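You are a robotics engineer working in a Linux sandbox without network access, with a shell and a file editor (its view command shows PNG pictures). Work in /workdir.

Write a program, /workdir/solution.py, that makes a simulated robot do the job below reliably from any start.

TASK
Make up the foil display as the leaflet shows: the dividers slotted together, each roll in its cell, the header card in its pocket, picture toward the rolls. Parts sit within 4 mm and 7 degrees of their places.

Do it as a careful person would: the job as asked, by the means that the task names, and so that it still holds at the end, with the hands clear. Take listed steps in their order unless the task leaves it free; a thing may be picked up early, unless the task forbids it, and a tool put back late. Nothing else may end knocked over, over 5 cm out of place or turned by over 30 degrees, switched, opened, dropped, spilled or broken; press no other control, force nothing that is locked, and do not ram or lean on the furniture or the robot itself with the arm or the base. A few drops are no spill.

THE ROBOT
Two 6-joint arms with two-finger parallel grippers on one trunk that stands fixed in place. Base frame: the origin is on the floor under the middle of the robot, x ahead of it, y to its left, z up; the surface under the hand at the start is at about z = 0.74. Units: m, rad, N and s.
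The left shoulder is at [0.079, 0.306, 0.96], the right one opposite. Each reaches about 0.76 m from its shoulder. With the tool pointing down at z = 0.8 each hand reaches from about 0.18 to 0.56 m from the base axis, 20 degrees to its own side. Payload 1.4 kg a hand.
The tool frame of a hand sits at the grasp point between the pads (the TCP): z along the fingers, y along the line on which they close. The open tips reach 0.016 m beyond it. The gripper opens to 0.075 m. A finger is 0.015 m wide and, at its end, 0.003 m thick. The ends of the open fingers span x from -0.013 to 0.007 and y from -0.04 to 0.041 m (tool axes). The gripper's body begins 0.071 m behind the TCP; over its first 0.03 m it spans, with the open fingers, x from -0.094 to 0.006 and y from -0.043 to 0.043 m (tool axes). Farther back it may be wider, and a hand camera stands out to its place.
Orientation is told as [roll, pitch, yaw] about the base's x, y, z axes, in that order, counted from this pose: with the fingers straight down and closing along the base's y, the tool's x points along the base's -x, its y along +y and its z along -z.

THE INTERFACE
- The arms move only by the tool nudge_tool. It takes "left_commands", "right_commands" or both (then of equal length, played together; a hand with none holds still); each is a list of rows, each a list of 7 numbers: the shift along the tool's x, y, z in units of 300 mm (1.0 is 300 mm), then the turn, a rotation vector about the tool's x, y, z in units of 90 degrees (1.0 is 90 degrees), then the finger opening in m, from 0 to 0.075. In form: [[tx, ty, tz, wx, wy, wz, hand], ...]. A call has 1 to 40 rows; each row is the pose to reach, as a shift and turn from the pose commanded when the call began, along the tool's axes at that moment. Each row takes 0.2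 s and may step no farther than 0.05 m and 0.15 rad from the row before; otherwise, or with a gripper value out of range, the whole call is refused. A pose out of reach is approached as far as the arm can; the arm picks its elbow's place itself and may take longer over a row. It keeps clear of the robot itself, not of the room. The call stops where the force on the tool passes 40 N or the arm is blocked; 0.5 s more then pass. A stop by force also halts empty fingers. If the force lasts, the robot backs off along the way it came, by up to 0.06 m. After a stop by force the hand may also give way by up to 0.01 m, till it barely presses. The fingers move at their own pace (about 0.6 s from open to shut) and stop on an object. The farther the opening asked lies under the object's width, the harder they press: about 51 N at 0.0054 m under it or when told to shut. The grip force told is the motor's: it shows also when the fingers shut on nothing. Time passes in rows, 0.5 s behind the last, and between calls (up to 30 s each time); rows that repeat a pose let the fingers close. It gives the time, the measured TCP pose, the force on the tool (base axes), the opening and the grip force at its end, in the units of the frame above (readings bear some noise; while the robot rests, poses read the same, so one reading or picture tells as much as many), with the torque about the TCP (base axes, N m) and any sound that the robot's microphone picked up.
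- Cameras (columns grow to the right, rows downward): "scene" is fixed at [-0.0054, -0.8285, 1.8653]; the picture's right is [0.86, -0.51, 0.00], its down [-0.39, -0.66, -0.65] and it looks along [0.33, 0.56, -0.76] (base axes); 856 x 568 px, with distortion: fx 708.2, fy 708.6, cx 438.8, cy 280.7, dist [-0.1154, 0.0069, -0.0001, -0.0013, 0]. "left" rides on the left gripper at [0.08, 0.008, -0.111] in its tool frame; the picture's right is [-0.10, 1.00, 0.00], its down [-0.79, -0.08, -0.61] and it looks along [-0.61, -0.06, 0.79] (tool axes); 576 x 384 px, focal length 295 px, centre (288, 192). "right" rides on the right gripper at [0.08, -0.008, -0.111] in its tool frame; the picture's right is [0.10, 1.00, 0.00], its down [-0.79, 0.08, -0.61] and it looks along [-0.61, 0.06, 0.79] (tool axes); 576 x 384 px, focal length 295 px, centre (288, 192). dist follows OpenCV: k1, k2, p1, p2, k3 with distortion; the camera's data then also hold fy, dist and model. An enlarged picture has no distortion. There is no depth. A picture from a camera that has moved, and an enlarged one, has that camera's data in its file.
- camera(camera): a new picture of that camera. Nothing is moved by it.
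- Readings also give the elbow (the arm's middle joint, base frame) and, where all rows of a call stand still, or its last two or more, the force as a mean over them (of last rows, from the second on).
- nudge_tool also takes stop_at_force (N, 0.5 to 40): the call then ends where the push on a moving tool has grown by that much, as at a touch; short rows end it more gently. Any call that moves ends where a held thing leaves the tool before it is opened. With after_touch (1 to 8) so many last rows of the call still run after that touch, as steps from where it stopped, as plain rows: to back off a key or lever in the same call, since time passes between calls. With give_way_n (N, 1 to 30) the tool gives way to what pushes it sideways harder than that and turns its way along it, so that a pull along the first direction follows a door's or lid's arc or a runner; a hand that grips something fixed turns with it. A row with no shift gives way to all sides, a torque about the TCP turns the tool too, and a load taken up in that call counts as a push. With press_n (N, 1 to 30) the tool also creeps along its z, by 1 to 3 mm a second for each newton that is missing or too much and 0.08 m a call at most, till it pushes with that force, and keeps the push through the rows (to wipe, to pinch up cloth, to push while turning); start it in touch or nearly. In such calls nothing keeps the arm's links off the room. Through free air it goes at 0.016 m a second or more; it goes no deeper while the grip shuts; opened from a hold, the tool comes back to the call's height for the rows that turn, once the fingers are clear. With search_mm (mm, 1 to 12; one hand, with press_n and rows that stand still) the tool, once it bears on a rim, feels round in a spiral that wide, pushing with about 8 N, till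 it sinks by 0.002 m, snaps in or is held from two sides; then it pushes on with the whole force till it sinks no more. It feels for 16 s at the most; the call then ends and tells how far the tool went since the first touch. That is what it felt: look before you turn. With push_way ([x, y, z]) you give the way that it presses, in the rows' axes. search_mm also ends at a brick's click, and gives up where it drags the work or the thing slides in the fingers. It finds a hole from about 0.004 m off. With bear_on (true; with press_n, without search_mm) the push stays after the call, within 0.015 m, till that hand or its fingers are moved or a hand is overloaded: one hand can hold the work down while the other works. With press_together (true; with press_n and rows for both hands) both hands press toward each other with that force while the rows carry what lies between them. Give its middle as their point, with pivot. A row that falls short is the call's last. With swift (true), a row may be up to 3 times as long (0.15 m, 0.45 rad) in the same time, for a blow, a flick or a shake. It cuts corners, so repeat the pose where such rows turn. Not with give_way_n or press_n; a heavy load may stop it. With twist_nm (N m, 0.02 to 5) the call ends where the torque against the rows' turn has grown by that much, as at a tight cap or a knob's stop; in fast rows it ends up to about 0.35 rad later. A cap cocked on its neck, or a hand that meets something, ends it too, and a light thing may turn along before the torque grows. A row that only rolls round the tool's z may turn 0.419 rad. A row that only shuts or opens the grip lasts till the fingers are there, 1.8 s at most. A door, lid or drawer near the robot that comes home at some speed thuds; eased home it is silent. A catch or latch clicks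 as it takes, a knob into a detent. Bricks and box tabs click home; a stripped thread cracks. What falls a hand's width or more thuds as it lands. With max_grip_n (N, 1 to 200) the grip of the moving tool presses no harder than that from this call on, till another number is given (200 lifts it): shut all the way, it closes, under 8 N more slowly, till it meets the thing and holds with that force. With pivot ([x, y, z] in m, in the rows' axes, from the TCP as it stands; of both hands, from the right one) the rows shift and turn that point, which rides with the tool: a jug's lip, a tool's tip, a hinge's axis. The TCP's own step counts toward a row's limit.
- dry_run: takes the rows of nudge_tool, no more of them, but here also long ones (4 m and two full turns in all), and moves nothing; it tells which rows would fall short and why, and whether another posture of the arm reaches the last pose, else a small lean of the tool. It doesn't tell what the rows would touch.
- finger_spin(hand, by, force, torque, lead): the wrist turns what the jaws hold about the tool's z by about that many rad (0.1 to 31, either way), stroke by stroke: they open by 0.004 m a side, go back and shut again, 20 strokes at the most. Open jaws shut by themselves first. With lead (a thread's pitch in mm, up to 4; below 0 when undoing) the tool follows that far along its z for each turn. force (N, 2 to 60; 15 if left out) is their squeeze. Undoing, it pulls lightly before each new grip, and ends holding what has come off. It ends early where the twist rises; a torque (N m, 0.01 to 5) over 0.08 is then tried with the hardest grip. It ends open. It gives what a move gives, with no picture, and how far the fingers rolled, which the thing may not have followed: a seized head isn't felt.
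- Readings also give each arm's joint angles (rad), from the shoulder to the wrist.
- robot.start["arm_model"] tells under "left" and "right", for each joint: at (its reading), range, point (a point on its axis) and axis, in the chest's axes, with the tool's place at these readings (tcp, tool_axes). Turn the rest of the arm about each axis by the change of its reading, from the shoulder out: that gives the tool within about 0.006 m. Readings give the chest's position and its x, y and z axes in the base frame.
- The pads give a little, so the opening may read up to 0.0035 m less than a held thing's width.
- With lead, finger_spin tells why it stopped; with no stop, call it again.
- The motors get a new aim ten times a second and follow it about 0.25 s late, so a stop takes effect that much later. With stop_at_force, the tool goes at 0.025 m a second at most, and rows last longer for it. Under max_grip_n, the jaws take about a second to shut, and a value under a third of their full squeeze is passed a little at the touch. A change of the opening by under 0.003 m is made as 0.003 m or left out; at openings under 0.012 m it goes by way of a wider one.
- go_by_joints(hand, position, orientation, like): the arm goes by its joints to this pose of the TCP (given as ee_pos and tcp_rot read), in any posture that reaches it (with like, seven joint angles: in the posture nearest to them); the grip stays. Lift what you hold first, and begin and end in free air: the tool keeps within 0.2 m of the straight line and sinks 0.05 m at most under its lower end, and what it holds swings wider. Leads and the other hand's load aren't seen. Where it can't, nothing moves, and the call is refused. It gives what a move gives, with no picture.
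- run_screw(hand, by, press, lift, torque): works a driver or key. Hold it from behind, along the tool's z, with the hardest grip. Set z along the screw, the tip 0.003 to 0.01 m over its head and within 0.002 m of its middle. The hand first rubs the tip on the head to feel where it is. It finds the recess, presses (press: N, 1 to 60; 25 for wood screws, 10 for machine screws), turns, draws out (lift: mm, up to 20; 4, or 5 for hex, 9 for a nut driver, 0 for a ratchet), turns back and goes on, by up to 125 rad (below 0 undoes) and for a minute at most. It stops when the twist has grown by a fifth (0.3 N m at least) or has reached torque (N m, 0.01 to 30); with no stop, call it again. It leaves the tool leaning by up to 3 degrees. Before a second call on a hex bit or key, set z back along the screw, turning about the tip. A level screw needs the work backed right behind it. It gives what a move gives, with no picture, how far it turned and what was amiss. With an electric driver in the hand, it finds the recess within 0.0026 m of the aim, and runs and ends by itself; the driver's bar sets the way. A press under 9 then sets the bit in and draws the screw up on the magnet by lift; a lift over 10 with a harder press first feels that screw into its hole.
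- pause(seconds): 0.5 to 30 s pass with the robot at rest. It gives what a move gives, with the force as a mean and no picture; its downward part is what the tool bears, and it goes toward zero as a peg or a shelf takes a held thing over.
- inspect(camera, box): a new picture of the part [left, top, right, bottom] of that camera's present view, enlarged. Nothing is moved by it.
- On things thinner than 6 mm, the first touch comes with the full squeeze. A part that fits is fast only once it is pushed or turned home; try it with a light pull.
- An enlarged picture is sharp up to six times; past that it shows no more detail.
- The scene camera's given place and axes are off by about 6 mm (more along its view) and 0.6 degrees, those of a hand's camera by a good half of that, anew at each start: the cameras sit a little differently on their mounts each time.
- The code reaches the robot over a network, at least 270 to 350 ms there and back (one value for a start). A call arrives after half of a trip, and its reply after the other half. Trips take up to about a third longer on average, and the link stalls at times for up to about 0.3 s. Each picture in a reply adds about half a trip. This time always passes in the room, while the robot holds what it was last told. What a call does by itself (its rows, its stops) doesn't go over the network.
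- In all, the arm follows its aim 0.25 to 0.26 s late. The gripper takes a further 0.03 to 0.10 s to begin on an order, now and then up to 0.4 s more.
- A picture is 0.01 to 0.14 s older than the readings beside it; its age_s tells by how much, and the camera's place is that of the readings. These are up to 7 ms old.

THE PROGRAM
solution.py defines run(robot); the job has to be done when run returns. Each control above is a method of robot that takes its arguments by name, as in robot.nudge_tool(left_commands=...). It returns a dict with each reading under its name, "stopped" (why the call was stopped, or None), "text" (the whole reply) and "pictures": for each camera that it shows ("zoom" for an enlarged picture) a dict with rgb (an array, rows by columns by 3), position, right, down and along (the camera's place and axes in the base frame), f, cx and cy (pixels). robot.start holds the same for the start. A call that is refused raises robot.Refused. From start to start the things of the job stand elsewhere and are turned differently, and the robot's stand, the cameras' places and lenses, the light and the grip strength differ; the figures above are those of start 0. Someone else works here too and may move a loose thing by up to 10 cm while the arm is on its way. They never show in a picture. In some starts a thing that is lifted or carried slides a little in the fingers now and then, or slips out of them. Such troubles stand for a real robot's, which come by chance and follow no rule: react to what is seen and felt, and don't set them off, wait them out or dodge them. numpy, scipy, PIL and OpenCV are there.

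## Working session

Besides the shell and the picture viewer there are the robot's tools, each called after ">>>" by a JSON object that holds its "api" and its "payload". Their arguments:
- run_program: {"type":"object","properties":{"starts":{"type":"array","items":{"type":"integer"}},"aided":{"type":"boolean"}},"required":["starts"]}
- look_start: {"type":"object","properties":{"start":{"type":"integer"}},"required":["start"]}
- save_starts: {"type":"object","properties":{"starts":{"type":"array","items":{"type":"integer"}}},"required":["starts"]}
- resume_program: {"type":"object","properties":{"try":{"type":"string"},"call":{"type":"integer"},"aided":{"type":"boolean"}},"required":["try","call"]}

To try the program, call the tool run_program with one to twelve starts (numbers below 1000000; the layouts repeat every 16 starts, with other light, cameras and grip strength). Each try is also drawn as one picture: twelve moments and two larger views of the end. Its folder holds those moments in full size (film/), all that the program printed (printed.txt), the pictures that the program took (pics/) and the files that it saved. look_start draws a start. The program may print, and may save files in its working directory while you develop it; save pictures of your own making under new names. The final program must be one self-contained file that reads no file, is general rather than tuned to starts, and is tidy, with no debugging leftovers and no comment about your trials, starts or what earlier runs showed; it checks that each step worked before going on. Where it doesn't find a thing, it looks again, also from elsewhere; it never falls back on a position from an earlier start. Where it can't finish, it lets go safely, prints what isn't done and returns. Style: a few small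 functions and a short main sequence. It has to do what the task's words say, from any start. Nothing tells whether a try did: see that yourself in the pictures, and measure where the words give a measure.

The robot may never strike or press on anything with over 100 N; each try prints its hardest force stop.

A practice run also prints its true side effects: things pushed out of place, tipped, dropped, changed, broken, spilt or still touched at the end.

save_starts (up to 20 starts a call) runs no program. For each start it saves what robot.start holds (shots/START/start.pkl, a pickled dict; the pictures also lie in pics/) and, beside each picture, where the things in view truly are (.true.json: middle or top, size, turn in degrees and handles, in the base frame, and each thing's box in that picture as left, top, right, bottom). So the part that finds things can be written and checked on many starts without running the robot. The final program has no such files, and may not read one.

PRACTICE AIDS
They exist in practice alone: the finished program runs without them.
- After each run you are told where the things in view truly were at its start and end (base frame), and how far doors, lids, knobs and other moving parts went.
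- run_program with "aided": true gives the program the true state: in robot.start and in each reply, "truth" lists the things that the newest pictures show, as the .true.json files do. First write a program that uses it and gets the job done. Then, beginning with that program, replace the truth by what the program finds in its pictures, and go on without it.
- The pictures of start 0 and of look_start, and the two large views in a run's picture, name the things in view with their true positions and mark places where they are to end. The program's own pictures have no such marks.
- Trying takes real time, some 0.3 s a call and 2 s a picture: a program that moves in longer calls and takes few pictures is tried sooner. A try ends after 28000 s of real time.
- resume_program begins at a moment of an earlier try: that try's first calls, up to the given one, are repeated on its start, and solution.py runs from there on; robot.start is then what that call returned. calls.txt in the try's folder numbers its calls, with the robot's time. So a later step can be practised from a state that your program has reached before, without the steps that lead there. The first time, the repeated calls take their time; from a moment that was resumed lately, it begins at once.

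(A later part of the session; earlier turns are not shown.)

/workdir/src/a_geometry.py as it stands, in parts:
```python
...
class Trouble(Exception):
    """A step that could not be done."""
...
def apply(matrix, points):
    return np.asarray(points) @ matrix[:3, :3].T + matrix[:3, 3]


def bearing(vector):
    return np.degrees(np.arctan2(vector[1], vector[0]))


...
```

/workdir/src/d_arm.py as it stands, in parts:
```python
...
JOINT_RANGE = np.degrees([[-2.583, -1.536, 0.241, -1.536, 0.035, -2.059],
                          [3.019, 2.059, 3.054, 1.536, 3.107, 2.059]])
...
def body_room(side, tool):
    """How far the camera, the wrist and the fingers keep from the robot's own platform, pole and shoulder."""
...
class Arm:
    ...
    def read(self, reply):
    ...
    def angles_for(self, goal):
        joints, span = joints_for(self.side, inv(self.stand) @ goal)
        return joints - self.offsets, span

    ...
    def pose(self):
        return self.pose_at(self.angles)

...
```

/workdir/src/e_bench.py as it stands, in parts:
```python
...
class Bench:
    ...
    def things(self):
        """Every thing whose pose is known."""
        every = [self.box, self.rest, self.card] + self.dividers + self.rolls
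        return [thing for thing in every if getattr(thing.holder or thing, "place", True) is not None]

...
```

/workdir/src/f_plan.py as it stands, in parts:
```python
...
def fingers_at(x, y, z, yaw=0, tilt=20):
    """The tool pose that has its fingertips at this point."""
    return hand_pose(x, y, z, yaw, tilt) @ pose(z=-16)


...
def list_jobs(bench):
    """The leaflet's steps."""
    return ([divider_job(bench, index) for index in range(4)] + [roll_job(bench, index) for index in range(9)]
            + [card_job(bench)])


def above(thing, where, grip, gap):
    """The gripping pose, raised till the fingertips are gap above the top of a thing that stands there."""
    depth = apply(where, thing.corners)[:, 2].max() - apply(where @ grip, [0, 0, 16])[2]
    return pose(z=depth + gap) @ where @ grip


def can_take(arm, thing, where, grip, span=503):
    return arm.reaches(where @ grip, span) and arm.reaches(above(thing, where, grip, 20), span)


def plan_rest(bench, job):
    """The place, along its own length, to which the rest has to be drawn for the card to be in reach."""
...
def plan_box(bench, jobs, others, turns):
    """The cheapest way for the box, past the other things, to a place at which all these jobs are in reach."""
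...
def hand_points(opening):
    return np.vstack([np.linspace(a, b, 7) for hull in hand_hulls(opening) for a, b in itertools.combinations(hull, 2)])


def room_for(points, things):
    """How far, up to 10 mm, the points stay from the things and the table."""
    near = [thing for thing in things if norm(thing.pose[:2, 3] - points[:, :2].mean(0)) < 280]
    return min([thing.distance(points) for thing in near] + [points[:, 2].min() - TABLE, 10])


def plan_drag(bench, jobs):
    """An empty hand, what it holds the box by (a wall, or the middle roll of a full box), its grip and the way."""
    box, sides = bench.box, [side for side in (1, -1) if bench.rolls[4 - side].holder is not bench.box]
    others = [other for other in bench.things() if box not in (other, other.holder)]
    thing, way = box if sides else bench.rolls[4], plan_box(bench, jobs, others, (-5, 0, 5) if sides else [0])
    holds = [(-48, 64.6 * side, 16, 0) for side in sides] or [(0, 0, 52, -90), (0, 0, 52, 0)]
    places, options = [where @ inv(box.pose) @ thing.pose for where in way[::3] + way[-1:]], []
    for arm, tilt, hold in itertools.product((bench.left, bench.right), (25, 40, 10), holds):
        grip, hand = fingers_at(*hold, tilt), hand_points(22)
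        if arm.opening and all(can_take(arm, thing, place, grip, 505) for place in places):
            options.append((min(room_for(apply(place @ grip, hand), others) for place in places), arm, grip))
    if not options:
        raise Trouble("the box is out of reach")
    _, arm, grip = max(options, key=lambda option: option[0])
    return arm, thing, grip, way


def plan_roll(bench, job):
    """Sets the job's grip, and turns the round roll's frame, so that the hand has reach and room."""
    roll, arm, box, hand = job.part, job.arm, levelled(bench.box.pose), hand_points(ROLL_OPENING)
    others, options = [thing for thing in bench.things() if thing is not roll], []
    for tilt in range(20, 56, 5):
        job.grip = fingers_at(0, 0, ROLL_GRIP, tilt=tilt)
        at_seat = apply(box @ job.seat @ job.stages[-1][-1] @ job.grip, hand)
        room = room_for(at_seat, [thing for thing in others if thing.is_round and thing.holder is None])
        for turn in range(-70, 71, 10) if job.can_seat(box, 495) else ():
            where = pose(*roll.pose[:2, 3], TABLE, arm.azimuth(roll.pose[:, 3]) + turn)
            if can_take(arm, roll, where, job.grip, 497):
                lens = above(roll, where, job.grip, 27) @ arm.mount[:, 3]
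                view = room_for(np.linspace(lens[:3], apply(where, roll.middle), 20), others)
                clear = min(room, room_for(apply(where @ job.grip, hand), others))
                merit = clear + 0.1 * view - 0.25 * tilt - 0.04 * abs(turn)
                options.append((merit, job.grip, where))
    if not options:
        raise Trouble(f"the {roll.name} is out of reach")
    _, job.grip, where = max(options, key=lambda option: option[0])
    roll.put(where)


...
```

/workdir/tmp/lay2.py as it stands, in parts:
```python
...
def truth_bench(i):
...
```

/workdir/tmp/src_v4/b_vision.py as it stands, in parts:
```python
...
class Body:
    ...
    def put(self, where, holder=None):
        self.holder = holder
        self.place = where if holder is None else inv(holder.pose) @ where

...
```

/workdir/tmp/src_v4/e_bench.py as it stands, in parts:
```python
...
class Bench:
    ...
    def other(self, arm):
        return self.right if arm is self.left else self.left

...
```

```bash
cd /workdir/tmp && cat lay2.py; cat b1.py | head -30; cat > b4.py <<'E'
from lay2 import *
import sys
for i in map(int,sys.argv[1:]):
    b=truth_bench(i);J=list_jobs(b)
    r0=b.rest.pose;r=plan_rest(b,J[-1]);b.rest.put(r@pose(-5*(norm(r-r0)>5)))
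    box=b.box;others=[o for o in b.things() if box not in(o,o.holder)]
    W=plan_box(b,J,others,(-5,0,5))
    print(i,'start',W[0][:2,3],bearing(W[0][:,0]),'goal',W[-1][:2,3],bearing(W[-1][:,0]))
    for arm in(b.left,b.right):
      for tilt in(25,40,10):
        for s in(1,-1):
            g=fingers_at(-48,64.6*s,16,0,tilt)
            o=''
            for w in(W[0],W[-1]):
                for t in (w@g,above(box,w,g,20)):
                    a,sp=arm.angles_for(t)
                    o+=' | sp %.0f rng %.0f(%d) room %.0f'%(sp,np.min([a-JOINT_RANGE[0],JOINT_RANGE[1]-a]),np.argmin(np.minimum(a-JOINT_RANGE[0],JOINT_RANGE[1]-a)),body_room(arm.side,t))
            print(arm.name[0],tilt,s,o)
E
python3 b4.py 14 15
```

```text
from lib import *
import kin
np.set_printoptions(precision=1,suppress=True,linewidth=170)
def truth_bench(i):
    s=pickle.load(open(f'/workdir/shots/{i}/start.pkl','rb'))
    class R: start=s
    b=Bench(R);T=kin.layout(i)
    b.box.put(true_pose([t for t in T if 'box' in t['name']][0]))
    D=np.array([t['centre'][:2] for t in T if 'divider' in t['name']])*1e3
    C=[t for t in T if 'card' in t['name']][0];ph=C['yaw']+90
    b.rest.put(pose(*D.mean(0),TABLE,ph)@pose(22.5))
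    for r in b.rolls:
        t=[t for t in T if t['name'].startswith(r.name.split()[0]+' foil')]
        if t: r.put(pose(*np.array(t[0]['centre'][:2])*1e3,TABLE))
    return b
S=.5
def px(p): return np.int32(np.c_[(450-np.atleast_2d(p)[:,1])*S,(760-np.atleast_2d(p)[:,0])*S])
def top(b,i,extra=()):
    im=np.full((280,440,3),255,np.uint8)
    for x in(250,400,500,600):cv2.line(im,*map(tuple,px([[x,450],[x,-450]]).tolist()),(215,215,215))
    cv2.line(im,*map(tuple,px([[200,0],[760,0]]).tolist()),(215,215,215))
    for t,w,c in[(b.box,b.box.pose,(0,0,160)),(b.rest,b.rest.pose,(0,120,160))]+list(extra):
        cv2.polylines(im,[cv2.convexHull(px(apply(w,t.corners)))],True,c,1,cv2.LINE_AA)
    for r in b.rolls:
        if r.place is not None: cv2.circle(im,tuple(px(r.pose[:2,3])[0].tolist()),9,PAINTS[r.name.split()[0]][0][::-1],-1)
    cv2.putText(im,str(i),(5,20),0,.7,(0,0,0),2);cv2.rectangle(im,(0,0),(439,279),(0,0,0))
    return im
if __name__=='__main__':
    mont([top(truth_bench(i),i) for i in range(16)],'a.png',4,.85)
from lib import *
import re,collections
np.set_printoptions(precision=0)
O=pickle.load(open('/workdir/runs/041_start0/probe.pkl','rb'));C=collections.Counter();FREE=[];HIT=[]
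for rows,txt in O:
    m=re.search(r'\(row (\d+): ([^;]*);',txt)
    if not m: FREE+=list(rows[2:]);C['free' if 'every' in txt else txt[:60]]+=1;continue
    k=int(m[1])-1;C[m[2]]+=1
    if k>3:
        FREE+=list(rows[2:k-1])
        if 'body' in m[2]: HIT.append(rows[k])
FREE=np.array(FREE);HIT=np.array(HIT)
if __name__=='__main__':
    print(C,len(FREE),len(HIT))
    P={'cam':[80,-8,-111],'wrist':[-44,0,-166],'back':[-96,0,-86],'tip':[0,0,16],'motor':[-150,0,-166]}
    im=np.full((500,1200,3),255,np.uint8)
    for j,(n,p) in enumerate(list(P.items())[:3]):
        for S,r in((FREE[::3],1),(HIT,3)):
            for q in S[:,:3,:3]@p+S[:,:3,3]:
                if q[0]<330:
                    c=(200,200,200) if r==1 else tuple(map(int,cv2.applyColorMap(np.uint8([[np.clip((q[2]-820)/1.4,0,255)]]),cv2.COLORMAP_JET)[0,0]))
                    cv2.circle(im,(int(j*400+40+q[0]),int(100-q[1]*.7)),r,c,-1)
        for x in(0,100,200,300): cv2.line(im,(j*400+40+x,0),(j*400+40+x,500),(0,0,0))
        cv2.putText(im,n,(j*400+5,20),0,.7,(0,0,0),2)
    for y in(0,-300): cv2.line(im,(0,int(100-y*.7)),(1200,int(100-y*.7)),(0,0,0))
    cv2.imwrite('a.png',im)
14 start [578.  12.] -27.0 goal [378. 112.] -2.000000000000002
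l 25 1  | sp 465 rng 51(2) room 242 | sp 473 rng 47(2) room 247 | sp 226 rng 33(2) room -3 | sp 241 rng 37(2) room 22
l 25 -1  | sp 471 rng 48(2) room 184 | sp 478 rng 44(2) room 190 | sp 306 rng 54(2) room -8 | sp 317 rng 57(2) room 19
l 40 1  | sp 401 rng 69(1) room 227 | sp 406 rng 75(1) room 228 | sp 167 rng 19(2) room -21 | sp 180 rng 22(2) room -15
l 40 -1  | sp 408 rng 68(1) room 169 | sp 413 rng 73(1) room 169 | sp 261 rng 42(2) room -25 | sp 271 rng 44(2) room -18
l 10 1  | sp 533 rng -0(2) room 267 | sp 540 rng -0(2) room 276 | sp 288 rng 49(2) room 31 | sp 301 rng 52(2) room 61
l 10 -1  | sp 538 rng -0(2) room 209 | sp 545 rng -0(2) room 220 | sp 356 rng 58(3) room 27 | sp 366 rng 49(3) room 58
r 25 1  | sp 598 rng -0(2) room 242 | sp 605 rng -0(2) room 247 | sp 507 rng 21(2) room -3 | sp 515 rng 9(2) room 22
r 25 -1  | sp 479 rng 40(3) room 184 | sp 486 rng 32(3) room 190 | sp 390 rng 60(3) room -8 | sp 399 rng 52(3) room 19
r 40 1  | sp 575 rng -0(2) room 227 | sp 580 rng -0(2) room 228 | sp 482 rng 42(2) room -21 | sp 488 rng 37(3) room -15
r 40 -1  | sp 450 rng 52(4) room 169 | sp 456 rng 48(3) room 169 | sp 358 rng 53(4) room -25 | sp 366 rng 53(4) room -18
r 10 1  | sp 626 rng -0(2) room 267 | sp 632 rng -0(2) room 276 | sp 537 rng -0(2) room 31 | sp 545 rng -0(2) room 61
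r 10 -1  | sp 512 rng 14(2) room 209 | sp 520 rng -0(2) room 220 | sp 428 rng 45(3) room 27 | sp 437 rng 37(3) room 58
15 start [444. -84.] -19.999999999999996 goal [394. -14.] 20.000000000000004
l 25 1  | sp 398 rng 69(3) room 93 | sp 406 rng 61(3) room 103 | sp 343 rng 49(5) room -1 | sp 354 rng 49(5) room 23
l 25 -1  | sp 464 rng 52(2) room 49 | sp 471 rng 45(3) room 62 | sp 469 rng 37(3) room 43 | sp 476 rng 29(3) room 57
l 40 1  | sp 338 rng 63(2) room 77 | sp 344 rng 65(2) room 78 | sp 326 rng 44(5) room -17 | sp 335 rng 44(5) room -12
l 40 -1  | sp 411 rng 64(4) room 33 | sp 416 rng 64(4) room 35 | sp 456 rng 40(5) room 27 | sp 463 rng 36(3) room 29
l 10 1  | sp 461 rng 41(3) room 120 | sp 470 rng 34(3) room 137 | sp 368 rng 53(3) room 31 | sp 379 rng 44(3) room 61
l 10 -1  | sp 520 rng -0(2) room 78 | sp 527 rng -0(2) room 99 | sp 488 rng 28(3) room 72 | sp 495 rng 20(3) room 94
r 25 1  | sp 420 rng 53(3) room 93 | sp 429 rng 45(3) room 103 | sp 355 rng 68(2) room -1 | sp 364 rng 64(3) room 23
r 25 -1  | sp 307 rng 54(2) room 49 | sp 318 rng 57(2) room 62 | sp 298 rng 52(2) room 43 | sp 309 rng 55(2) room 57
r 40 1  | sp 393 rng 51(4) room 77 | sp 400 rng 51(4) room 78 | sp 301 rng 52(2) room -17 | sp 308 rng 55(2) room -12
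r 40 -1  | sp 270 rng 44(2) room 33 | sp 280 rng 47(2) room 35 | sp 234 rng 35(2) room 27 | sp 244 rng 37(2) room 29
r 10 1  | sp 453 rng 39(3) room 120 | sp 462 rng 31(3) room 137 | sp 413 rng 51(3) room 31 | sp 422 rng 42(3) room 61
r 10 -1  | sp 349 rng 58(3) room 78 | sp 360 rng 49(3) room 99 | sp 363 rng 59(3) room 72 | sp 374 rng 50(3) room 94
```

```bash
cd /workdir && python3 - <<'E'
import re
s=open('src/f_plan.py').read()
a=s.index('def plan_drag');b=s.index('def plan_roll')
new='''def plan_drag(bench, jobs):
    """An empty hand, what it holds the box by (a wall, or a full box's middle roll), its grip, and its way."""
    box, sides = bench.box, [side for side in (1, -1) if bench.rolls[4 - side].holder is not bench.box]
    others = [other for other in bench.things() if box not in (other, other.holder)]
    thing, way = box if sides else bench.rolls[4], plan_box(bench, jobs, others, (-5, 0, 5) if sides else [0])
    holds = [(-48, 64.6 * side, 16, 0) for side in sides] or [(0, 0, 52, -90), (0, 0, 52, 0)]
    places, options = [where @ inv(box.pose) @ thing.pose for where in way], []
    for arm, tilt, hold in itertools.product((bench.left, bench.right), (25, 18, 40, 10), holds):
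        grip, hand = fingers_at(*hold, tilt), hand_points(22)
        reached = list(itertools.takewhile(lambda place: can_take(arm, thing, place, grip, 505), places))
        if arm.opening and len(reached) > 1:
            room = min(room_for(apply(place @ grip, hand), others) for place in reached[::3] + reached[-1:])
            options.append((room + 10 * len(reached) / len(way), arm, thing, grip, way[:len(reached)]))
    if not options:
        raise Trouble("the box is out of reach")
    return max(options, key=lambda option: option[0])[1:]


'''
s=s[:a]+new+s[b:]
open('src/f_plan.py','w').write(s)
E
./mk.sh; cd tmp; cat p7.py; cat p8.py; cat p5.py; time python3 b3.py 2>&1 | tail -17
```

```text
from lay2 import *
rng=np.random.default_rng(int(sys.argv[1]))
for i in range(16):
    t=time.time();b=truth_bench(i);J=list_jobs(b)
    r0=b.rest.pose;b0=b.box.pose
    r=plan_rest(b,J[-1]);b.rest.put(r@pose(-5*(norm(r-r0)>5)));o=''
    for k in range(3):
        if k:
            for _ in range(200):
                a=rng.uniform(-1.5,1.8);w=pose(90*np.cos(a),90*np.sin(a))@b0
                if all(x.distance(apply(w,b.box.points))>8 for x in b.things() if x is not b.box): break
            else: continue
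            b.box.put(w)
        try:
            arm,thing,grip,W=plan_drag(b,J);w=W[-1]
            hand=np.vstack([apply(x@grip,hand_points(22)) for x in (b.box.pose,w)])
            o+=' | %s>%s %.0f %s y%.0f t%.0f room %.0f'%(b.box.pose[:2,3].astype(int),w[:2,3].astype(int),bearing(w[:,0]),arm.name[0],grip[1,3],standing_tilt(grip),room_for(hand,[x for x in b.things() if x is not b.box]))
        except Trouble as e: o+=' | %s %s'%(b.box.pose[:2,3].astype(int),e)
    print(i,'pull %.0f t%.0f'%(norm((r-r0)[:2,3]),standing_tilt(J[-1].grip)),o,flush=True)
from lay2 import *
ims=[]
for i,x,y in((1,531,58),(3,547,-36),(14,667,10),(14,616,93),(14,631,95),(5,600,109)):
    b=truth_bench(i);J=list_jobs(b);r0=b.rest.pose;r=plan_rest(b,J[-1]);b.rest.put(r@pose(-5*(norm(r-r0)>5)))
    b.box.put(pose(x,y,TABLE,bearing(b.box.pose[:,0])));ex=[];t=time.time()
    try:
        arm,thing,grip,w=plan_drag(b,J);w=w if isinstance(w,list) else [w];ex=[(b.box,u,(200,0,0)) for u in w];print(i,arm.name,grip[1,3],[u[:2,3] for u in w],time.time()-t)
    except Trouble as e: print(i,e,time.time()-t)
    ims.append(top(b,i,ex+[(b.card,b.card.pose,(0,0,255))]))
mont(ims,'a.png',3)
from lay2 import *
H=pickle.load(open('homes.pkl','rb'))
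for i in range(16):
    b=truth_bench(i);J=list_jobs(b);box=H[i][3];job=J[-1];R=b.right
    yaw = bearing((box @ job.seat)[:, 0]) + 90; y0=yaw
    yaw += np.clip(R.azimuth(box[:, 3]) - yaw, -15, 15)
    row=[]
    for t,turn in (([45,0,30],65),([10,-15,30],0)):
        p=R.vantage(apply(box,t),430,yaw+turn,28);c=apply(inv(box@job.seat),(p@R.mount)[:3,3])
        row.append('%s %s'%(c.round(),joints_for(-1,p)[0][[0,3,4,5]].round()))
    print(i,box[:2,3].round(),'%.0f %.0f'%(y0,yaw),*row)
[260. -79. 800.] [ 56.  22. 122.  36.  90. -70.] 22.0
0  r0,0,4,0,0,4,0, l0,4,16,0,12,16,0, box [417 -18] 24 |+0 t28 sw40 |-7 t28 sw8 |+0 t28 sw48 |-8 t40 sw-1 |+0 t28 sw36 30/10 30/0
1  r0,0,12,0,8,16,0, l0,8,20,0,12,20,0, box [436  19] 21 |+0 t28 sw46 |+0 t32 sw9 |+0 t28 sw39 |-7 t36 sw7 |+0 t28 sw42 25/0 25/0 20/10 25/0
2  r0,0,8,0,8,8,0, l0,0,12,0,8,16,0, box [412  30] 4 |-0 t28 sw63 |+0 t28 sw19 |+0 t28 sw39 |+0 t28 sw16 |-0 t28 sw60 25/0 25/0 50/-10 35/0
3  r0,4,16,0,12,16,0, l0,0,8,0,4,8,0, box [463  35] 32 |+0 t28 sw41 |-17 t28 sw15 |+0 t28 sw40 |-16 t32 sw14 |+0 t28 sw38 35/0 35/0 45/20 25/0 25/0 45/0
4  r0,4,16,0,12,16,0, l0,0,12,0,8,12,0, box [430  53] 9 |+0 t28 sw59 |+0 t28 sw20 |+0 t28 sw36 |+0 t28 sw18 |+0 t28 sw56 30/0 25/0 25/40 20/-50
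5  r0,12,24,0,16,24,0, l0,0,12,0,8,12,0, box [462  41] 31 |+0 t28 sw42 |-16 t28 sw16 |-0 t28 sw38 |-16 t32 sw14 |+0 t28 sw39 35/0 35/0 35/0 25/0 25/0 25/0 35/0
6  r0,0,8,0,4,4,0, l0,0,4,0,0,4,0, box [396  50] -9 |+0 t28 sw72 |+0 t28 sw31 |+0 t28 sw36 |+0 t28 sw23 |+0 t28 sw70 25/0 20/10 20/20
7  r0,0,12,0,8,12,0, l0,0,4,0,4,4,0, box [429  77] 4 |-0 t28 sw64 |+0 t28 sw26 |+0 t28 sw34 |+0 t28 sw22 |-0 t28 sw61 35/0 30/0 25/0 30/20 30/0 20/30
8  r0,0,4,0,4,4,0, l0,0,8,0,4,8,0, box [411  21] 6 |-0 t28 sw61 |+0 t28 sw17 |+0 t28 sw41 |+0 t28 sw15 |-0 t28 sw58 25/0 20/-20 20/20
9  r0,0,4,0,0,4,0, l0,0,8,0,4,8,0, box [367  35] 5 |-0 t28 sw71 |+0 t28 sw23 |+0 t24 sw43 |+0 t28 sw19 |-0 t28 sw68 20/-50 30/0 20/20 35/0
10  r0,0,12,0,8,12,0, l0,12,24,0,16,28,0, box [438  14] 24 |+0 t28 sw42 |-7 t28 sw13 |+0 t28 sw40 |-16 t28 sw14 |+0 t28 sw38 25/0 25/10 20/-10
11  r0,8,20,0,16,24,0, l0,0,8,0,4,8,0, box [450  69] 18 |-0 t28 sw52 |+0 t28 sw19 |-0 t28 sw33 |-7 t32 sw16 |-0 t28 sw49 35/0 35/0 35/0 30/0 45/0 20/10 30/0
12  r0,0,8,0,8,8,0, l0,0,8,0,4,8,0, box [434  15] 20 |+0 t28 sw46 |+0 t28 sw13 |+0 t28 sw39 |-7 t32 sw10 |+0 t28 sw42 25/-10 25/-20 20/10 45/0 30/0
13  r0,0,12,0,8,16,0, l0,4,16,0,12,16,0, box [433  50] 11 |+0 t28 sw57 |+0 t28 sw19 |+0 t28 sw36 |+0 t32 sw14 |+0 t28 sw54 30/0 25/0 50/40 25/0 25/0 20/50 25/0
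14  r0,12,24,0,16,28,0, l0,12,24,0,16,28,0, box [378 112] -2 |+0 t28 sw76 |+0 t28 sw38 |+0 t16 sw32 |+0 t28 sw31 |+0 t28 sw74 35/0 25/0 50/0 30/0 35/0 25/0 25/0 35/0
15  r0,0,0,-8,0,0,0, l0,0,16,0,8,16,0, box [394 -14] 20 |+0 t28 sw48 |+0 t28 sw9 |+0 t28 sw48 |-7 t28 sw11 |+0 t28 sw44 20/-50 20/20 20/50 30/0
real	4m54.301s
user	4m42.995s
sys	0m9.442s
```

```bash
cd /workdir/tmp && (python3 p7.py 1 > p7.out 2>&1 &) ; cd /workdir; cat tmp/ev.sh; cat tmp/lg.sh; tmp/ev.sh 040_start33 'card|TROUBLE|STUCK' 200 | grep -v ' fit ' | tail -120 | cut -c1-170
```

```text
#!/bin/bash
grep -E "${2:-JOB|TROUBLE|seat|TEXT|seek|rescue|push|Error|mv }" /workdir/runs/$1/log.txt | grep -v "None \['stops so far" | sed 's/  */ /g; s/\[ /[/g' | cut -c1-${3:-170}
#!/bin/bash
# lg.sh RUN from to [width]
awk -F'[][]' -v a=$2 -v b=$3 '$2+0>=a && $2+0<=b' /workdir/runs/$1/log.txt | grep -v "None \['stops so far" | grep -v 'fit .*q \(0.[789]\|1.0\)' | sed 's/  */ /g; s/\[ /[/g' | cut -c1-${4:-150}
[306] TROUBLE something slipped from the right hand
[409] TROUBLE something slipped from the right hand
[463] TROUBLE something slipped from the right hand
[643] STUCK [4.6 2.4 8.3]
[696] JOB header card
[702] grasped header card w 2.3 [-2.5 0.8 -2.7 -0. -0.6 -0. ]
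[714] lead header card 55 [-19. -11.2 -14.7 -1.9 2. -1.7] grip [-13.3 -6.5 -8.1 -1. 0.8 -1.8] F 0.6
[718] lead header card 47 [-0.5 3.4 0.4 1.9 0.1 -1.1] grip [-12.1 -2.7 -8.2 1.1 0.5 -2.9] F 0.2
[722] lead header card 47 [-3.2 3.1 11. 1.3 1.5 -0.1] grip [-21.1 -4. -6.8 0.9 2.9 -3.2] F 5.8
[727] lead header card 55 [-6.1 -6. -1.8 -0.4 1. 0. ] grip [-22.2 -4.6 -7.2 1.3 3.2 -3. ] F -0.3
[731] lead header card 55 [-3.7 -4.6 -1.8 -0.4 0.3 -0. ] grip [-25.1 -6.9 -8.4 1. 3.6 -3. ] F -0.4
[735] lead header card 55 [-1.3 -3. -1. -0.2 0.1 -0.2] grip [-23.6 -6.7 -7. 1. 3.7 -3.1] F -0.3
[739] lead header card 55 [1.3 1.4 -0.5 0.5 -0.7 0.5] grip [-24.2 -5.7 -7.1 1.1 3.5 -2.4] F -0.7
[743] lead header card 47 [-0.9 1.3 -5.7 -0.7 1.1 -0.3] grip [-20.4 -3.3 -7.6 1.3 4. -2.9] F -0.1
[747] lead header card 47 [1.1 1.6 0.7 0.3 0.4 -0.5] grip [-18.6 -1.7 -7.2 1.5 4.1 -3.2] F 0.0
[751] lead header card 47 [1.3 1.3 1.2 0.5 0. -0.5] grip [-17.6 -0.6 -5.2 1.5 4. -3.2] F -0.8
[755] lead header card 47 [0.4 0.7 -0.6 -0. -0.2 0.1] grip [-18.1 0.3 -6.6 1.7 3.8 -3.2] F -0.5
[759] lead header card 30 [2.8 -2.9 3.9 -0.7 -0.6 -0.5] grip [-17.2 0.5 -5.8 1.4 3.9 -3.7] F 2.7
[763] lead header card 30 [2.4 -0.8 2.1 -0.3 -0.6 -0.4] grip [-17. 1.2 -5.5 1.6 3.8 -3.7] F 1.4
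[767] lead header card 20 [-0.1 -1.4 10. -0.5 -0.5 0.1] grip [-16. 1.8 -2.8 1. 3.4 -4.2] F 11.5
[767] STUCK [0.1 1.6 10.5]
[772] lead header card 55 [-10.8 -9.1 -9. -0.5 1.7 -0.2] grip [-21.7 -1.4 -6.7 1.6 3.9 -4.3] F 0.5
[776] lead header card 55 [-5.1 -3.3 -3.2 0. 0.8 -0.2] grip [-24.7 -5. -8.4 1.3 3.8 -4. ] F -0.4
[780] lead header card 55 [-2.9 -2.6 3. 0.1 -0. 0.2] grip [-27.4 -7.2 -8.9 0.9 3.9 -3.5] F -0.7
[784] lead header card 55 [2.6 3.3 1.8 1.2 -1. 0.9] grip [-26.5 -6.6 -8.3 1.4 3.6 -3. ] F 0.1
[788] lead header card 55 [-2.7 -6.3 -2.9 -0.4 0.1 0.5] grip [-26.4 -5.3 -7.4 1.6 3.8 -2.9] F -1.0
[792] lead header card 55 [-2.6 -3.7 -1.8 -0.2 -0.3 -0.4] grip [-27. -7.3 -8.5 1.2 3.7 -3.3] F -0.1
[796] lead header card 55 [-2. -3.1 -2.2 -0. -0.4 0.3] grip [-25.2 -5.5 -7.4 1.5 3.5 -2.6] F -0.9
[800] lead header card 47 [-2.3 0.7 -5.6 -0.2 1.3 -0.8] grip [-21.9 -3. -7.5 1.7 4. -3.3] F 0.5
[804] lead header card 47 [0.5 1.3 0.4 0.3 0.6 -0.3] grip [-21.9 -2.2 -7.1 2. 4.3 -3.5] F 0.7
[808] lead header card 30 [4.9 -2.1 4.7 -0.6 -0.7 -0.5] grip [-19.9 -0.4 -5.4 1.8 4.3 -3.9] F 0.4
[808] STUCK [4.9 2.6 5.5]
[809] TROUBLE the header card does not go in
[827] lead header card 55 [-4.2 -8.3 -3.5 -1.2 0.1 0.4] grip [-24.4 -6. -9. 0.2 4. -2.2] F -0.4
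[831] lead header card 55 [-3.8 -9.1 -7.6 -1.4 0.3 0.5] grip [-20.4 -2.8 -9.1 0.6 3.6 -2.2] F 0.2
[835] lead header card 55 [-0.6 -3.2 3.2 -0.1 -0.9 0.5] grip [-24. -5.4 -8.7 0.2 3.9 -1.9] F -0.1
[839] lead header card 55 [-3.4 -4.4 -5.2 -0.4 0. -0.1] grip [-23.4 -5.7 -10.2 0.1 3.9 -2.2] F 0.0
[843] lead header card 55 [-5. -5.9 -6.3 -0.6 0.4 -0.1] grip [-24.4 -6.6 -11. 0.1 4. -1.9] F 0.1
[847] lead header card 55 [-1. -0.2 5.3 0.9 -0.5 -0.3] grip [-23.1 -6.6 -8. -0.1 3.8 -2.2] F 0.1
[851] lead header card 55 [-2.9 -2. -1.7 0.3 0. -0.1] grip [-23.4 -5.9 -8.5 -0.1 3.8 -1.9] F -0.3
[855] lead header card 47 [0.4 3.4 -6.1 -0.1 0.8 -0.4] grip [-20.9 -3.1 -9.1 0.4 4.1 -2.2] F 0.7
[859] lead header card 47 [0. 2.1 0.1 0.4 0.4 -0.3] grip [-19.8 -2.1 -9. 0.5 4.1 -2.5] F -0.1
[863] lead header card 47 [1.8 0.8 0.9 0.3 -0.3 0. ] grip [-18.3 -0.9 -8.2 0.5 3.9 -2.5] F 0.4
[867] lead header card 47 [0.4 -0.5 -0.7 -0.1 -0.2 0. ] grip [-18.1 -0.4 -8.1 0.4 3.7 -2.5] F 0.6
[871] lead header card 30 [7. 3. 11.2 0.5 -1.5 0.4] grip [-19.1 1.4 -5.9 0.6 3.8 -2. ] F 4.4
[871] STUCK [7.1 3.5 12.8]
[876] lead header card 55 [-9. -10.8 -10.6 -1.6 1. -0.4] grip [-23.5 -4.8 -10.4 -0.1 3.6 -2.4] F -1.4
[880] lead header card 55 [-5.2 -3.4 -2.2 -0.1 0.2 0. ] grip [-24.2 -6.8 -10.6 -0.2 3.7 -2.2] F -0.2
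[884] lead header card 55 [0.1 3.3 5.8 1.5 -1. 0.5] grip [-24. -5.6 -8.9 0.1 3.6 -1.7] F -1.3
[888] lead header card 55 [-7.8 -3.9 -7.5 0.4 1.1 1.5] grip [-26.5 -5.4 -13.6 0.4 4.6 -0.7] F -0.3
[892] lead header card 55 [-5.9 -9.7 -5. -0.6 0.6 -0.2] grip [-23.8 -4.6 -9.9 0.5 4. -1. ] F -0.8
[896] lead header card 55 [-2.7 -6. 1.8 -0.5 -0.8 -0.8] grip [-24.6 -6.2 -9.1 -0.2 3.8 -1.7] F -0.4
[900] lead header card 55 [0.2 -0.2 -2.7 0.2 -1. -0.3] grip [-24.5 -5.2 -9.1 0. 3.7 -1.3] F -0.3
[904] lead header card 47 [-1. 0.3 -5.2 -0.3 1. -0.5] grip [-20.6 -3.5 -8.7 0.1 3.6 -2. ] F 0.0
[908] lead header card 47 [0.3 1.9 -0.4 0.5 0.4 -0.4] grip [-20. -2.5 -9.3 0.3 3.7 -2.2] F 0.8
[912] lead header card 47 [0.5 1.1 1.5 0.3 0.1 0. ] grip [-19.4 -1.5 -7.6 0.3 3.7 -2.2] F -0.3
[916] lead header card 30 [2.1 -1.9 3.9 -0.4 -0.3 0.5] grip [-19.3 -0. -7.3 0.5 3.9 -1.9] F -0.7
[920] lead header card 30 [3.1 -1.7 2.1 -0.7 -0.8 -0.1] grip [-17.8 -0.8 -7.3 0.1 3.6 -2.3] F 1.9
[924] lead header card 20 [-0.6 2.2 -1.5 0.6 1. -2.3] grip [-15.9 0.6 -5.9 0.1 3.7 -3.2] F 1.0
[928] lead header card -1 [1.2 2.9 1.6 0.5 -0.4 -2.4] grip [-14.8 1. -5.6 -0. 3.6 -4.6] F 1.2
[928] STUCK [1.2 5.5 2. ]
[933] lead header card 55 [-9. -9.4 -7.4 -0.8 1.2 -0.4] grip [-19.4 -1.7 -8.5 0.4 3.9 -5.2] F -0.5
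[937] lead header card 55 [-2.1 -4.5 -2.9 -0.5 0. -0.3] grip [-20.9 -5.4 -9.9 -0.2 3.5 -5.4] F 0.4
[941] lead header card 55 [-0.6 -2.2 4. 0.3 -0.4 0.7] grip [-22.4 -5.8 -9.1 0.1 3.7 -4.8] F -1.3
[945] lead header card 47 [1.6 3.5 -2.3 0.2 0.7 0.3] grip [-19.1 -2.9 -8.7 0.6 4.1 -4.8] F 0.3
[949] lead header card 47 [0.2 2.4 0.6 0.5 0.6 0.3] grip [-18.2 -1.5 -7.7 0.7 4.2 -4.9] F -0.2
[953] lead header card 47 [4.2 7.7 12.6 1.4 0.3 -0.1] grip [-21.9 -0.4 -5. 0.6 6.3 -4.9] F 6.4
[954] TROUBLE the header card does not go in
[972] lead header card 55 [-3.2 -4.9 -6.1 -0.7 1.5 1.2] grip [-23.8 -0.6 -7.5 0.2 6.7 -2.2] F 0.2
[976] lead header card 55 [-0.7 -2.4 -0.2 -0.9 -0.3 1. ] grip [-23.3 -1. -7.2 0. 6.3 -1.8] F -0.6
[980] lead header card 55 [-0.5 -0.7 -1.5 -0.6 -0.3 0.5] grip [-24.1 -1. -8.2 0.1 6.3 -1.8] F -0.2
[984] lead header card 47 [5.4 1.5 2.4 -0. -0.5 -0.9] grip [-20.3 0.9 -6.8 0.2 6.4 -2.3] F 0.9
[988] lead header card 47 [0.1 1.4 -0.4 0.6 -0.1 -0.9] grip [-19.9 1.6 -7.5 0.3 6.3 -2.7] F -0.2
[992] lead header card 47 [0. 0.1 1.5 0.1 0.1 -0.6] grip [-18.8 1.1 -5.6 0.1 6.1 -2.8] F -0.8
[996] lead header card 30 [1.7 -1.4 4.1 -0. -0.1 0.4] grip [-20.4 2.1 -5.7 0.3 6.5 -2.6] F 1.4
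[1000] lead header card 30 [2.5 -1.2 3. -0.2 -0.8 -0. ] grip [-19.3 1.5 -5.1 -0. 6.1 -3.1] F 4.4
[1000] STUCK [2.5 1.2 3.9]
[1005] lead header card 55 [-7.8 -5.1 -8.5 -0.7 1.4 0.4] grip [-22.7 1.2 -7.4 0.4 6.4 -2.6] F -2.5
[1009] lead header card 55 [-3.4 0.5 -0.1 -0.2 0.4 0.1] grip [-24.3 -0.7 -7.5 -0. 6.3 -2.6] F 0.1
[1013] lead header card 47 [1.5 6.2 0.2 0.9 0. -0.5] grip [-20.6 1.6 -7.4 0.5 6.4 -2.8] F -0.5
[1017] lead header card 47 [-0.4 1.4 1.7 0.3 0.1 -0.1] grip [-21. 1.6 -6.9 0.3 6.5 -2.9] F -0.8
[1021] lead header card 30 [3. -2. 4.1 0. -0.5 0.2] grip [-20.9 2.5 -6. 0.4 6.3 -2.7] F 0.5
[1025] lead header card 30 [3.4 -0.9 3.1 -0.3 -0.8 -0.2] grip [-20.6 2.4 -5.5 0.2 6.2 -3.1] F 3.3
[1025] STUCK [3.4 1.1 4. ]
[1030] lead header card 55 [-7.4 -5.6 -6.9 -0.9 1.4 0.7] grip [-23.8 0.4 -7.3 0.4 6.5 -2.5] F -0.9
[1034] lead header card 55 [-2.1 0.6 -0.1 -0. 0.1 -0.1] grip [-23.5 -0.9 -6.3 -0.1 6.2 -2.8] F -1.4
[1038] lead header card 47 [-0.1 5.2 -0.3 0.7 0.1 -0.5] grip [-21.3 1.4 -7. 0.4 6.5 -2.9] F -0.4
[1042] lead header card 47 [0.1 1.6 0.3 0.3 -0. -0.2] grip [-20.8 1.7 -6.5 0.4 6.3 -2.9] F 0.2
[1046] lead header card 30 [2.5 -1.9 4.4 -0.1 -0.1 0.1] grip [-21.6 2.8 -6.3 0.5 6.4 -2.6] F 0.6
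[1050] lead header card 30 [3.5 -0.9 2.9 -0.5 -0.9 -0.3] grip [-20.4 1.7 -5.5 0.1 6.1 -3.1] F 3.7
[1050] STUCK [3.5 1.2 3.9]
[1051] TROUBLE the header card does not go in
[1069] lead header card 55 [-4.3 -6.2 -7.3 -0.5 1. 0.3] grip [-21.9 1.1 -7.9 0.1 6. -1.5] F 0.0
[1073] lead header card 55 [-0.1 -1.8 0. -0.2 -0.2 0.3] grip [-23. -0.5 -7.5 -0. 5.8 -1.5] F -0.2
[1077] lead header card 47 [1.4 2.8 0.7 0.5 -0.5 0.2] grip [-20.5 1.4 -7. 0.7 5.7 -1.5] F -0.1
[1081] lead header card 47 [0.4 0.2 4.4 0.1 -0.1 -0. ] grip [-19.9 0.8 -6.2 0.8 5.7 -1.6] F 0.6
[1085] lead header card 47 [-0.8 -0.2 -2.3 0.3 1. -0.2] grip [-20. 1.5 -5.5 1.2 6.5 -1.8] F 0.3
[1089] lead header card 47 [0.9 -0.6 -1. 0.2 0.3 -0.2] grip [-21.2 1.6 -5.5 1. 6.6 -1.8] F 0.0
[1093] lead header card 30 [1.9 -0.1 4.3 -0.2 -0.7 -0.6] grip [-20.7 3. -5. 1. 6.4 -2.2] F 0.3
[1097] lead header card 30 [2.2 0.5 0.9 -0.2 -0.6 -1.2] grip [-19.7 2.1 -3.4 0.8 6.4 -2.8] F -1.9
[1101] lead header card 20 [-0.1 1. -1.6 0.2 0.2 -1.2] grip [-18.8 2. -5.1 0.5 6. -3.7] F -0.1
[1105] lead header card -1 [1.3 1.5 2.8 0.2 0. -1.2] grip [-17.9 1.9 -4.7 0.2 6. -4.5] F 2.1
[1110] seat header card 0.90 [1.6 0.6 1. -0.4 -0.1 -1. ]
```

```bash
cd /workdir; grep -A3 'calib miss' runs/040_start33/log.txt | cut -c1-200; tmp/lg.sh 040_start33 690 770 220; cat tmp/r6.py tmp/r7.py; tmp/ev.sh 040_start33 'grasped|push|JOB' 100 | head -30
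```

```text
[50] calib miss 2.3 n 14 0.5s box [525.7 -32. ] -24.5
[50]     right [-0.6  0.   0.8 -1.6 -0.5  0.2] mount [ 0.7 -1.   0.7] [ 0.3 -0.1 -0.1]
[50]     left [ 0.  -0.3  1.   2.9  1.  -0.3] mount [-4.5 -3.2  1.1] [0.4 0.2 0. ]
[53] search rest 16 0.88 [504. 248.] 35
[692] lead black roll 21 [0.2 -1.4 4.6 -0.7 -0. 0.2] grip [-4.8 -0.8 1. -0.7 0.2 0. ] F 10.9
[696] seat black roll 0.73 [0.1 -0.8 0.3 1.3 0.2 0. ]
[696] JOB header card
[702] grasped header card w 2.3 [-2.5 0.8 -2.7 -0. -0.6 -0. ]
[714] fit box [271] q 0.69 moved [-0.1 1.3 -1.1 0.8 0.7 1.3] 2.7s
[714] lead header card 55 [-19. -11.2 -14.7 -1.9 2. -1.7] grip [-13.3 -6.5 -8.1 -1. 0.8 -1.8] F 0.6
[716] fit box [272] q 0.69 moved [-0.2 0.1 -0.1 0. 0.1 0. ] 3.0s
[718] lead header card 47 [-0.5 3.4 0.4 1.9 0.1 -1.1] grip [-12.1 -2.7 -8.2 1.1 0.5 -2.9] F 0.2
[720] fit box [274] q 0.66 moved [1. 0.5 0.6 0. -0.6 -0.1] 2.5s
[722] fit box [275] q 0.67 moved [0.1 -0. 0. 0. 0. 0.2] 2.6s
[722] lead header card 47 [-3.2 3.1 11. 1.3 1.5 -0.1] grip [-21.1 -4. -6.8 0.9 2.9 -3.2] F 5.8
[725] fit box [276] q 0.69 moved [-0.2 0.1 -0.1 -0. -0.1 -0.1] 2.6s
[727] lead header card 55 [-6.1 -6. -1.8 -0.4 1. 0. ] grip [-22.2 -4.6 -7.2 1.3 3.2 -3. ] F -0.3
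[731] lead header card 55 [-3.7 -4.6 -1.8 -0.4 0.3 -0. ] grip [-25.1 -6.9 -8.4 1. 3.6 -3. ] F -0.4
[735] fit box [281] q 0.69 moved [-0.4 1.3 -0.5 -0.1 -0.1 0.1] 2.5s
[735] lead header card 55 [-1.3 -3. -1. -0.2 0.1 -0.2] grip [-23.6 -6.7 -7. 1. 3.7 -3.1] F -0.3
[739] lead header card 55 [1.3 1.4 -0.5 0.5 -0.7 0.5] grip [-24.2 -5.7 -7.1 1.1 3.5 -2.4] F -0.7
[743] fit box [285] q 0.68 moved [0.4 -1.4 0. -0. 0.1 -0.2] 2.5s
[743] lead header card 47 [-0.9 1.3 -5.7 -0.7 1.1 -0.3] grip [-20.4 -3.3 -7.6 1.3 4. -2.9] F -0.1
[747] lead header card 47 [1.1 1.6 0.7 0.3 0.4 -0.5] grip [-18.6 -1.7 -7.2 1.5 4.1 -3.2] F 0.0
[751] lead header card 47 [1.3 1.3 1.2 0.5 0. -0.5] grip [-17.6 -0.6 -5.2 1.5 4. -3.2] F -0.8
[755] lead header card 47 [0.4 0.7 -0.6 -0. -0.2 0.1] grip [-18.1 0.3 -6.6 1.7 3.8 -3.2] F -0.5
[757] fit box [292] q 0.69 moved [0.1 -0.3 -0. -0.1 0. 0. ] 3.0s
[759] fit box [293] q 0.69 moved [0.8 -0.9 0.1 0.1 -0.1 -0. ] 3.0s
[759] lead header card 30 [2.8 -2.9 3.9 -0.7 -0.6 -0.5] grip [-17.2 0.5 -5.8 1.4 3.9 -3.7] F 2.7
[761] fit box [294] q 0.69 moved [-0.5 -0.2 0.4 -0.1 0.1 -0. ] 3.1s
[763] fit box [295] q 0.68 moved [-0.1 -0.4 -0.3 0.1 0.1 0.1] 3.5s
[763] lead header card 30 [2.4 -0.8 2.1 -0.3 -0.6 -0.4] grip [-17. 1.2 -5.5 1.6 3.8 -3.7] F 1.4
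[767] fit box [297] q 0.67 moved [0.3 -0.8 0.2 -0. -0. 0. ] 3.2s
[767] lead header card 20 [-0.1 -1.4 10. -0.5 -0.5 0.1] grip [-16. 1.8 -2.8 1. 3.4 -4.2] F 11.5
[767] STUCK [0.1 1.6 10.5]
[770] fit box [298] q 0.68 moved [0.7 0.2 0.2 0. -0.1 -0.2] 3.2s
# card est vs truth
from lib import *
import re
for run in sys.argv[1:]:
    V=load(run);L=open(f'/workdir/runs/{run}/log.txt').read().split('\n');k=0
    for n,l in enumerate(L):
        m=re.match(r'\[(\d+)\] lead header card (-?\d+) ',l)
        if not m: continue
        ids=eval(re.search(r'\[\d+, \d+\]',L[n-1]).group());T={}
        for i in ids: T.update({t['name']:t for t in V.log[i]['truth']})
        f=V.log[ids[0]]['fits'][-1];box=[p for nm,p in f['others'] if nm=='box'][0]
        est=inv(box@pose(64.8,0,FLOOR,yaw=-90))@f['where']@f['group'][0][1]
        c=T['header card'];t=apply(inv(true_pose(T['display box'])@pose(64.8,0,FLOOR,yaw=-90)),np.array(c['centre'])*1e3)
        e=apply(est,[0,0,75])
        print(m[1],m[2],ids[0],'q %.2f'%f['q'],'true',t.round(1),'yaw',c['yaw']-T['display box']['yaw'],'tilt',c['tilt'],'| est-true',(e-t).round(1),'est rot',step_between(np.eye(4),est)[3:].round(1),'boxtilt',T['display box']['tilt'])
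        k+=1
        if k>28: break
# refit card views with variants
from lib import *
import re
def data(run,maxn=12):
    V=load(run);L=open(f'/workdir/runs/{run}/log.txt').read().split('\n');k=0
    for n,l in enumerate(L):
        m=re.match(r'\[(\d+)\] lead header card (-?\d+) ',l)
        if not m: continue
        ids=eval(re.search(r'\[\d+, \d+\]',L[n-1]).group());T={}
        for i in ids: T.update({t['name']:t for t in V.log[i]['truth']})
        c=T['header card'];t=apply(inv(true_pose(T['display box'])@pose(64.8,0,FLOOR,yaw=-90)),np.array(c['centre'])*1e3)
        yield V,ids,t,c['yaw']-T['display box']['yaw'],m[2]
        k+=1
        if k>=maxn: break
if __name__=='__main__':
  for run in sys.argv[1:]:
    E=[];tl=[]
    for V,ids,t,yaw,z in data(run):
        f=V.log[ids[0]]['fits'][-1];box=[p for nm,p in f['others'] if nm=='box'][0]
        est=inv(box@pose(64.8,0,FLOOR,yaw=-90))@f['where']@f['group'][0][1]
        E.append(np.r_[apply(est,[0,0,75])-t,step_between(np.eye(4),est)[5]-yaw])
        o=sorted(ids,key=lambda i:V.log[i]['camera'][1,3])
        tl.append(np.concatenate([step_between(levelled(w),w)[2:5] for w in [V.log[i]['fits'][0]['where'] for i in o]]))
    print(run,len(E),'err',np.mean(E,0),np.std(E,0),'box z,roll,pitch side/front',np.mean(tl,0),np.std(tl,0))
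[64] JOB divider 1
[70] grasped box w 3.8 [-0.3 -0.3 0.5 -0. -0. 0.6]
[84] grasped divider 1 w 2.0 [-0.1 0.5 0.9 0. -0.2 0.2]
[111] JOB divider 2
[117] grasped divider 2 w 2.0 [0.3 0. 1.8 0.3 -0.2 0.1]
[153] JOB divider 3
[159] grasped divider 3 w 2.0 [-0. 0.4 0.3 -0.1 -0.2 0.2]
[189] JOB divider 4
[196] grasped divider 4 w 2.0 [-3.7 -0.5 1.1 -2.3 -0.7 1.2]
[232] JOB gold roll
[238] grasped gold roll w 35.7 [1. -1.4 -0.5 0.3 -0. 0.3]
[265] JOB silver roll
[271] grasped silver roll w 35.7 [-0.3 0.2 1. 0.4 0. 0.1]
[295] JOB orange roll
[301] grasped orange roll w 35.7 [1.6 0.8 1.6 0.2 -0.1 -0. ]
[358] grasped orange roll w 35.4 [-1.6 0.3 1. 0.2 -0.4 0.4]
[371] grasped orange roll w 35.7 [-1.2 0.4 0.8 0.1 -0.2 -0.2]
[398] JOB red roll
[404] grasped red roll w 35.7 [-0.1 -1.3 0.7 0.4 0.2 0.6]
[461] grasped red roll w 35.1 [0.3 -0.4 -0.7 0.2 0.1 0. ]
[500] grasped red roll w 35.4 [0.5 0.7 0.6 0.1 0.2 0.1]
[530] JOB pink roll
[536] grasped pink roll w 35.4 [1.7 -1. 2. 0.1 -0.1 0.2]
[563] JOB purple roll
[569] grasped purple roll w 35.1 [0.8 -0.8 1.5 0.2 -0.1 0.5]
[593] JOB blue roll
[599] grasped blue roll w 36.0 [1.1 -0.7 1.5 0.4 0.3 0.3]
[623] JOB green roll
[629] grasped green roll w 36.0 [0.9 0.4 1.2 -0.1 -0.3 0. ]
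[666] JOB black roll
```

```bash
cd /workdir/tmp; python3 r6.py 040_start33 | head -18; cat sh.py z.py | head -60; cat p7.out
```

```text
714 55 270 q 0.71 true [-15.1  -1.3 117.8] yaw 0.0 tilt 6 | est-true [-1.   0.8 -2. ] est rot [-2.   5.5 -1.6] boxtilt 0
718 47 272 q 0.85 true [  0.9  -3.2 123.8] yaw 2.0 tilt 4 | est-true [-0.2  0.4 -1.8] est rot [ 1.9  3.6 -1.2] boxtilt 0
722 47 274 q 0.80 true [  2.1  -2.5 134.8] yaw 4.0 tilt 6 | est-true [-1.5  0.2 -2.1] est rot [ 1.3  5.  -0.1] boxtilt 0
727 55 276 q 0.82 true [ -3.7   3.1 129.8] yaw 4.0 tilt 5 | est-true [-0.1 -0.4 -1.7] est rot [-0.4  4.5  0. ] boxtilt 0
731 55 278 q 0.87 true [ -2.5   3.8 129.8] yaw 4.0 tilt 5 | est-true [ 0.3  0.4 -1.8] est rot [-0.4  3.8  0. ] boxtilt 0
735 55 280 q 0.81 true [  0.2   6.3 129.8] yaw 4.0 tilt 4 | est-true [-0.3 -0.8 -1.1] est rot [-0.2  3.6 -0.2] boxtilt 0
739 55 282 q 0.86 true [  1.9   8.9 130.8] yaw 4.0 tilt 3 | est-true [-0.3  0.1 -1.7] est rot [0.5 2.8 0.5] boxtilt 0
743 47 284 q 0.87 true [  1.4  -1.3 117.8] yaw 3.0 tilt 5 | est-true [-0.1 -0.2 -1.9] est rot [-0.8  4.6 -0.3] boxtilt 0
747 47 286 q 0.88 true [  3.1  -2.7 124.8] yaw 3.0 tilt 4 | est-true [-0.3  0.2 -2.6] est rot [ 0.3  3.9 -0.5] boxtilt 0
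751 47 288 q 0.87 true [  2.1  -2.5 123.8] yaw 3.0 tilt 4 | est-true [ 0.4 -0.6 -1.1] est rot [ 0.5  3.5 -0.5] boxtilt 0
755 47 290 q 0.88 true [  2.1  -2.5 123.8] yaw 3.0 tilt 4 | est-true [-0.5 -0.3 -2.5] est rot [ 0.1  3.3 -0.1] boxtilt 0
759 30 292 q 0.87 true [  3.6  -0.8 109.8] yaw 3.0 tilt 4 | est-true [-0.1 -0.2 -1.4] est rot [-0.7  2.9 -0.5] boxtilt 0
763 30 294 q 0.86 true [  2.9   0.4 108.8] yaw 3.0 tilt 4 | est-true [ 0.1  0.1 -2.2] est rot [-0.3  2.9 -0.4] boxtilt 0
767 20 296 q 0.88 true [  1.7  -0.3 106.8] yaw 4.0 tilt 2 | est-true [ 0.   0.  -1.8] est rot [-0.5  0.5  0.1] boxtilt 0
772 55 298 q 0.83 true [ -6.8  -1.3 122.8] yaw 4.0 tilt 6 | est-true [-1.1  1.1 -1.7] est rot [-0.5  5.2 -0.2] boxtilt 0
776 55 300 q 0.83 true [ -2.5   3.8 128.8] yaw 5.0 tilt 5 | est-true [-0.6  1.1 -2.2] est rot [ 0.   4.3 -0.2] boxtilt 0
780 55 302 q 0.80 true [ -1.3   4.6 130.8] yaw 5.0 tilt 4 | est-true [-0.3  1.1  2. ] est rot [0.1 3.5 0.2] boxtilt 0
784 55 304 q 0.81 true [  3.1   9.7 132.8] yaw 5.0 tilt 3 | est-true [-0.5  0.3 -1.5] est rot [1.3 2.5 0.8] boxtilt 0
from lib import *
V=load(sys.argv[1]);ims=[]
for a in sys.argv[4:]:
    i,k=(a.split(':')+['-1'])[:2]
    if k=='r': ims.append(cv2.resize(cv2.imdecode(V.log[int(i)]['rgb'],1)[:,:,::-1],None,fx=float(sys.argv[3]),fy=float(sys.argv[3]),interpolation=cv2.INTER_AREA))
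    else: ims+=show(V,int(i),int(k),float(sys.argv[3]))
print([im.shape[:2] for im in ims])
mont(ims,'a.png',int(sys.argv[2]))
# z.py RUN cols size view[:fit] ... : crops round the fitted body, with (o) or without overlay
from lib import *
V=load(sys.argv[1]);ims=[];S=int(sys.argv[3])
for a in sys.argv[4:]:
    raw=a.endswith('r');i,k=(a.rstrip('r').split(':')+['-1'])[:2]
    vs,g,guess,doubt,o,w,q=fitargs(V,int(i),int(k))
    for v in vs:
        px=v.pixels(apply(inv(v.camera)@w@g[0][1],g[0][0].corners));c=px.mean(0);h=max(np.ptp(px,axis=0).max()*.62,40);s=S/2/h
        im=draw(v,g,w,o,s) if not raw else cv2.resize(np.uint8(255*(v.rgb[:,:,::-1]/255)**.8),None,fx=s,fy=s,interpolation=cv2.INTER_CUBIC)
        im=cv2.getRectSubPix(im,(S,S),tuple(map(float,c*s)));cv2.putText(im,'%s %.2f'%(a,q),(4,16),0,.55,(0,255,255),1);ims.append(im)
mont(ims,'a.png',int(sys.argv[2]))
0 pull 110 t25  | [467 -68]>[417 -18] 24 l y65 t25 room 10 | [555 -51]>[465  38] 34 l y65 t25 room 10 | [461  21]>[441  21] 24 l y65 t25 room 10
1 pull 30 t25  | [526 -31]>[436  19] 21 l y65 t25 room 10 | [606 -71]>[456  28] 31 l y65 t40 room 9 | [615 -40]>[455  29] 31 r y-65 t25 room 10
2 pull 150 t25  | [492 -20]>[412  30] 4 l y65 t25 room 10 | [577   7]>[447  27] 24 l y-65 t25 room 10 | [541  55]>[441  35] 19 l y-65 t25 room 10
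3 pull 90 t25  | [493  35]>[463  35] 32 l y65 t25 room 10 | [579  59]>[459  29] 32 l y65 t25 room 10 | [575  -1]>[465  38] 32 l y65 t25 room 10
4 pull 60 t25  | [500  23]>[430  53] 9 l y65 t25 room 10 | [579 -20]>[469  59] 29 l y65 t25 room 10 | [589  22]>[469  62] 29 l y65 t25 room 10
5 pull 60 t25  | [532  51]>[462  41] 31 l y65 t10 room 10 | [620  35]>[460  45] 31 l y65 t25 room 10 | [621  60]>[461  40] 31 l y65 t25 room 10
6 pull 80 t25  | [436  20]>[396  50] -9 l y65 t25 room 10 | [421 108]>[411 108] -14 l y65 t25 room 10 | [426 109]>[416 119] -14 l y-65 t25 room 10
7 pull 70 t25  | [469  37]>[429  77] 4 l y65 t25 room 10 | [525 107]>[445  97] 9 l y65 t25 room 10 | [555  62]>[465  62] 29 l y65 t25 room 10
```

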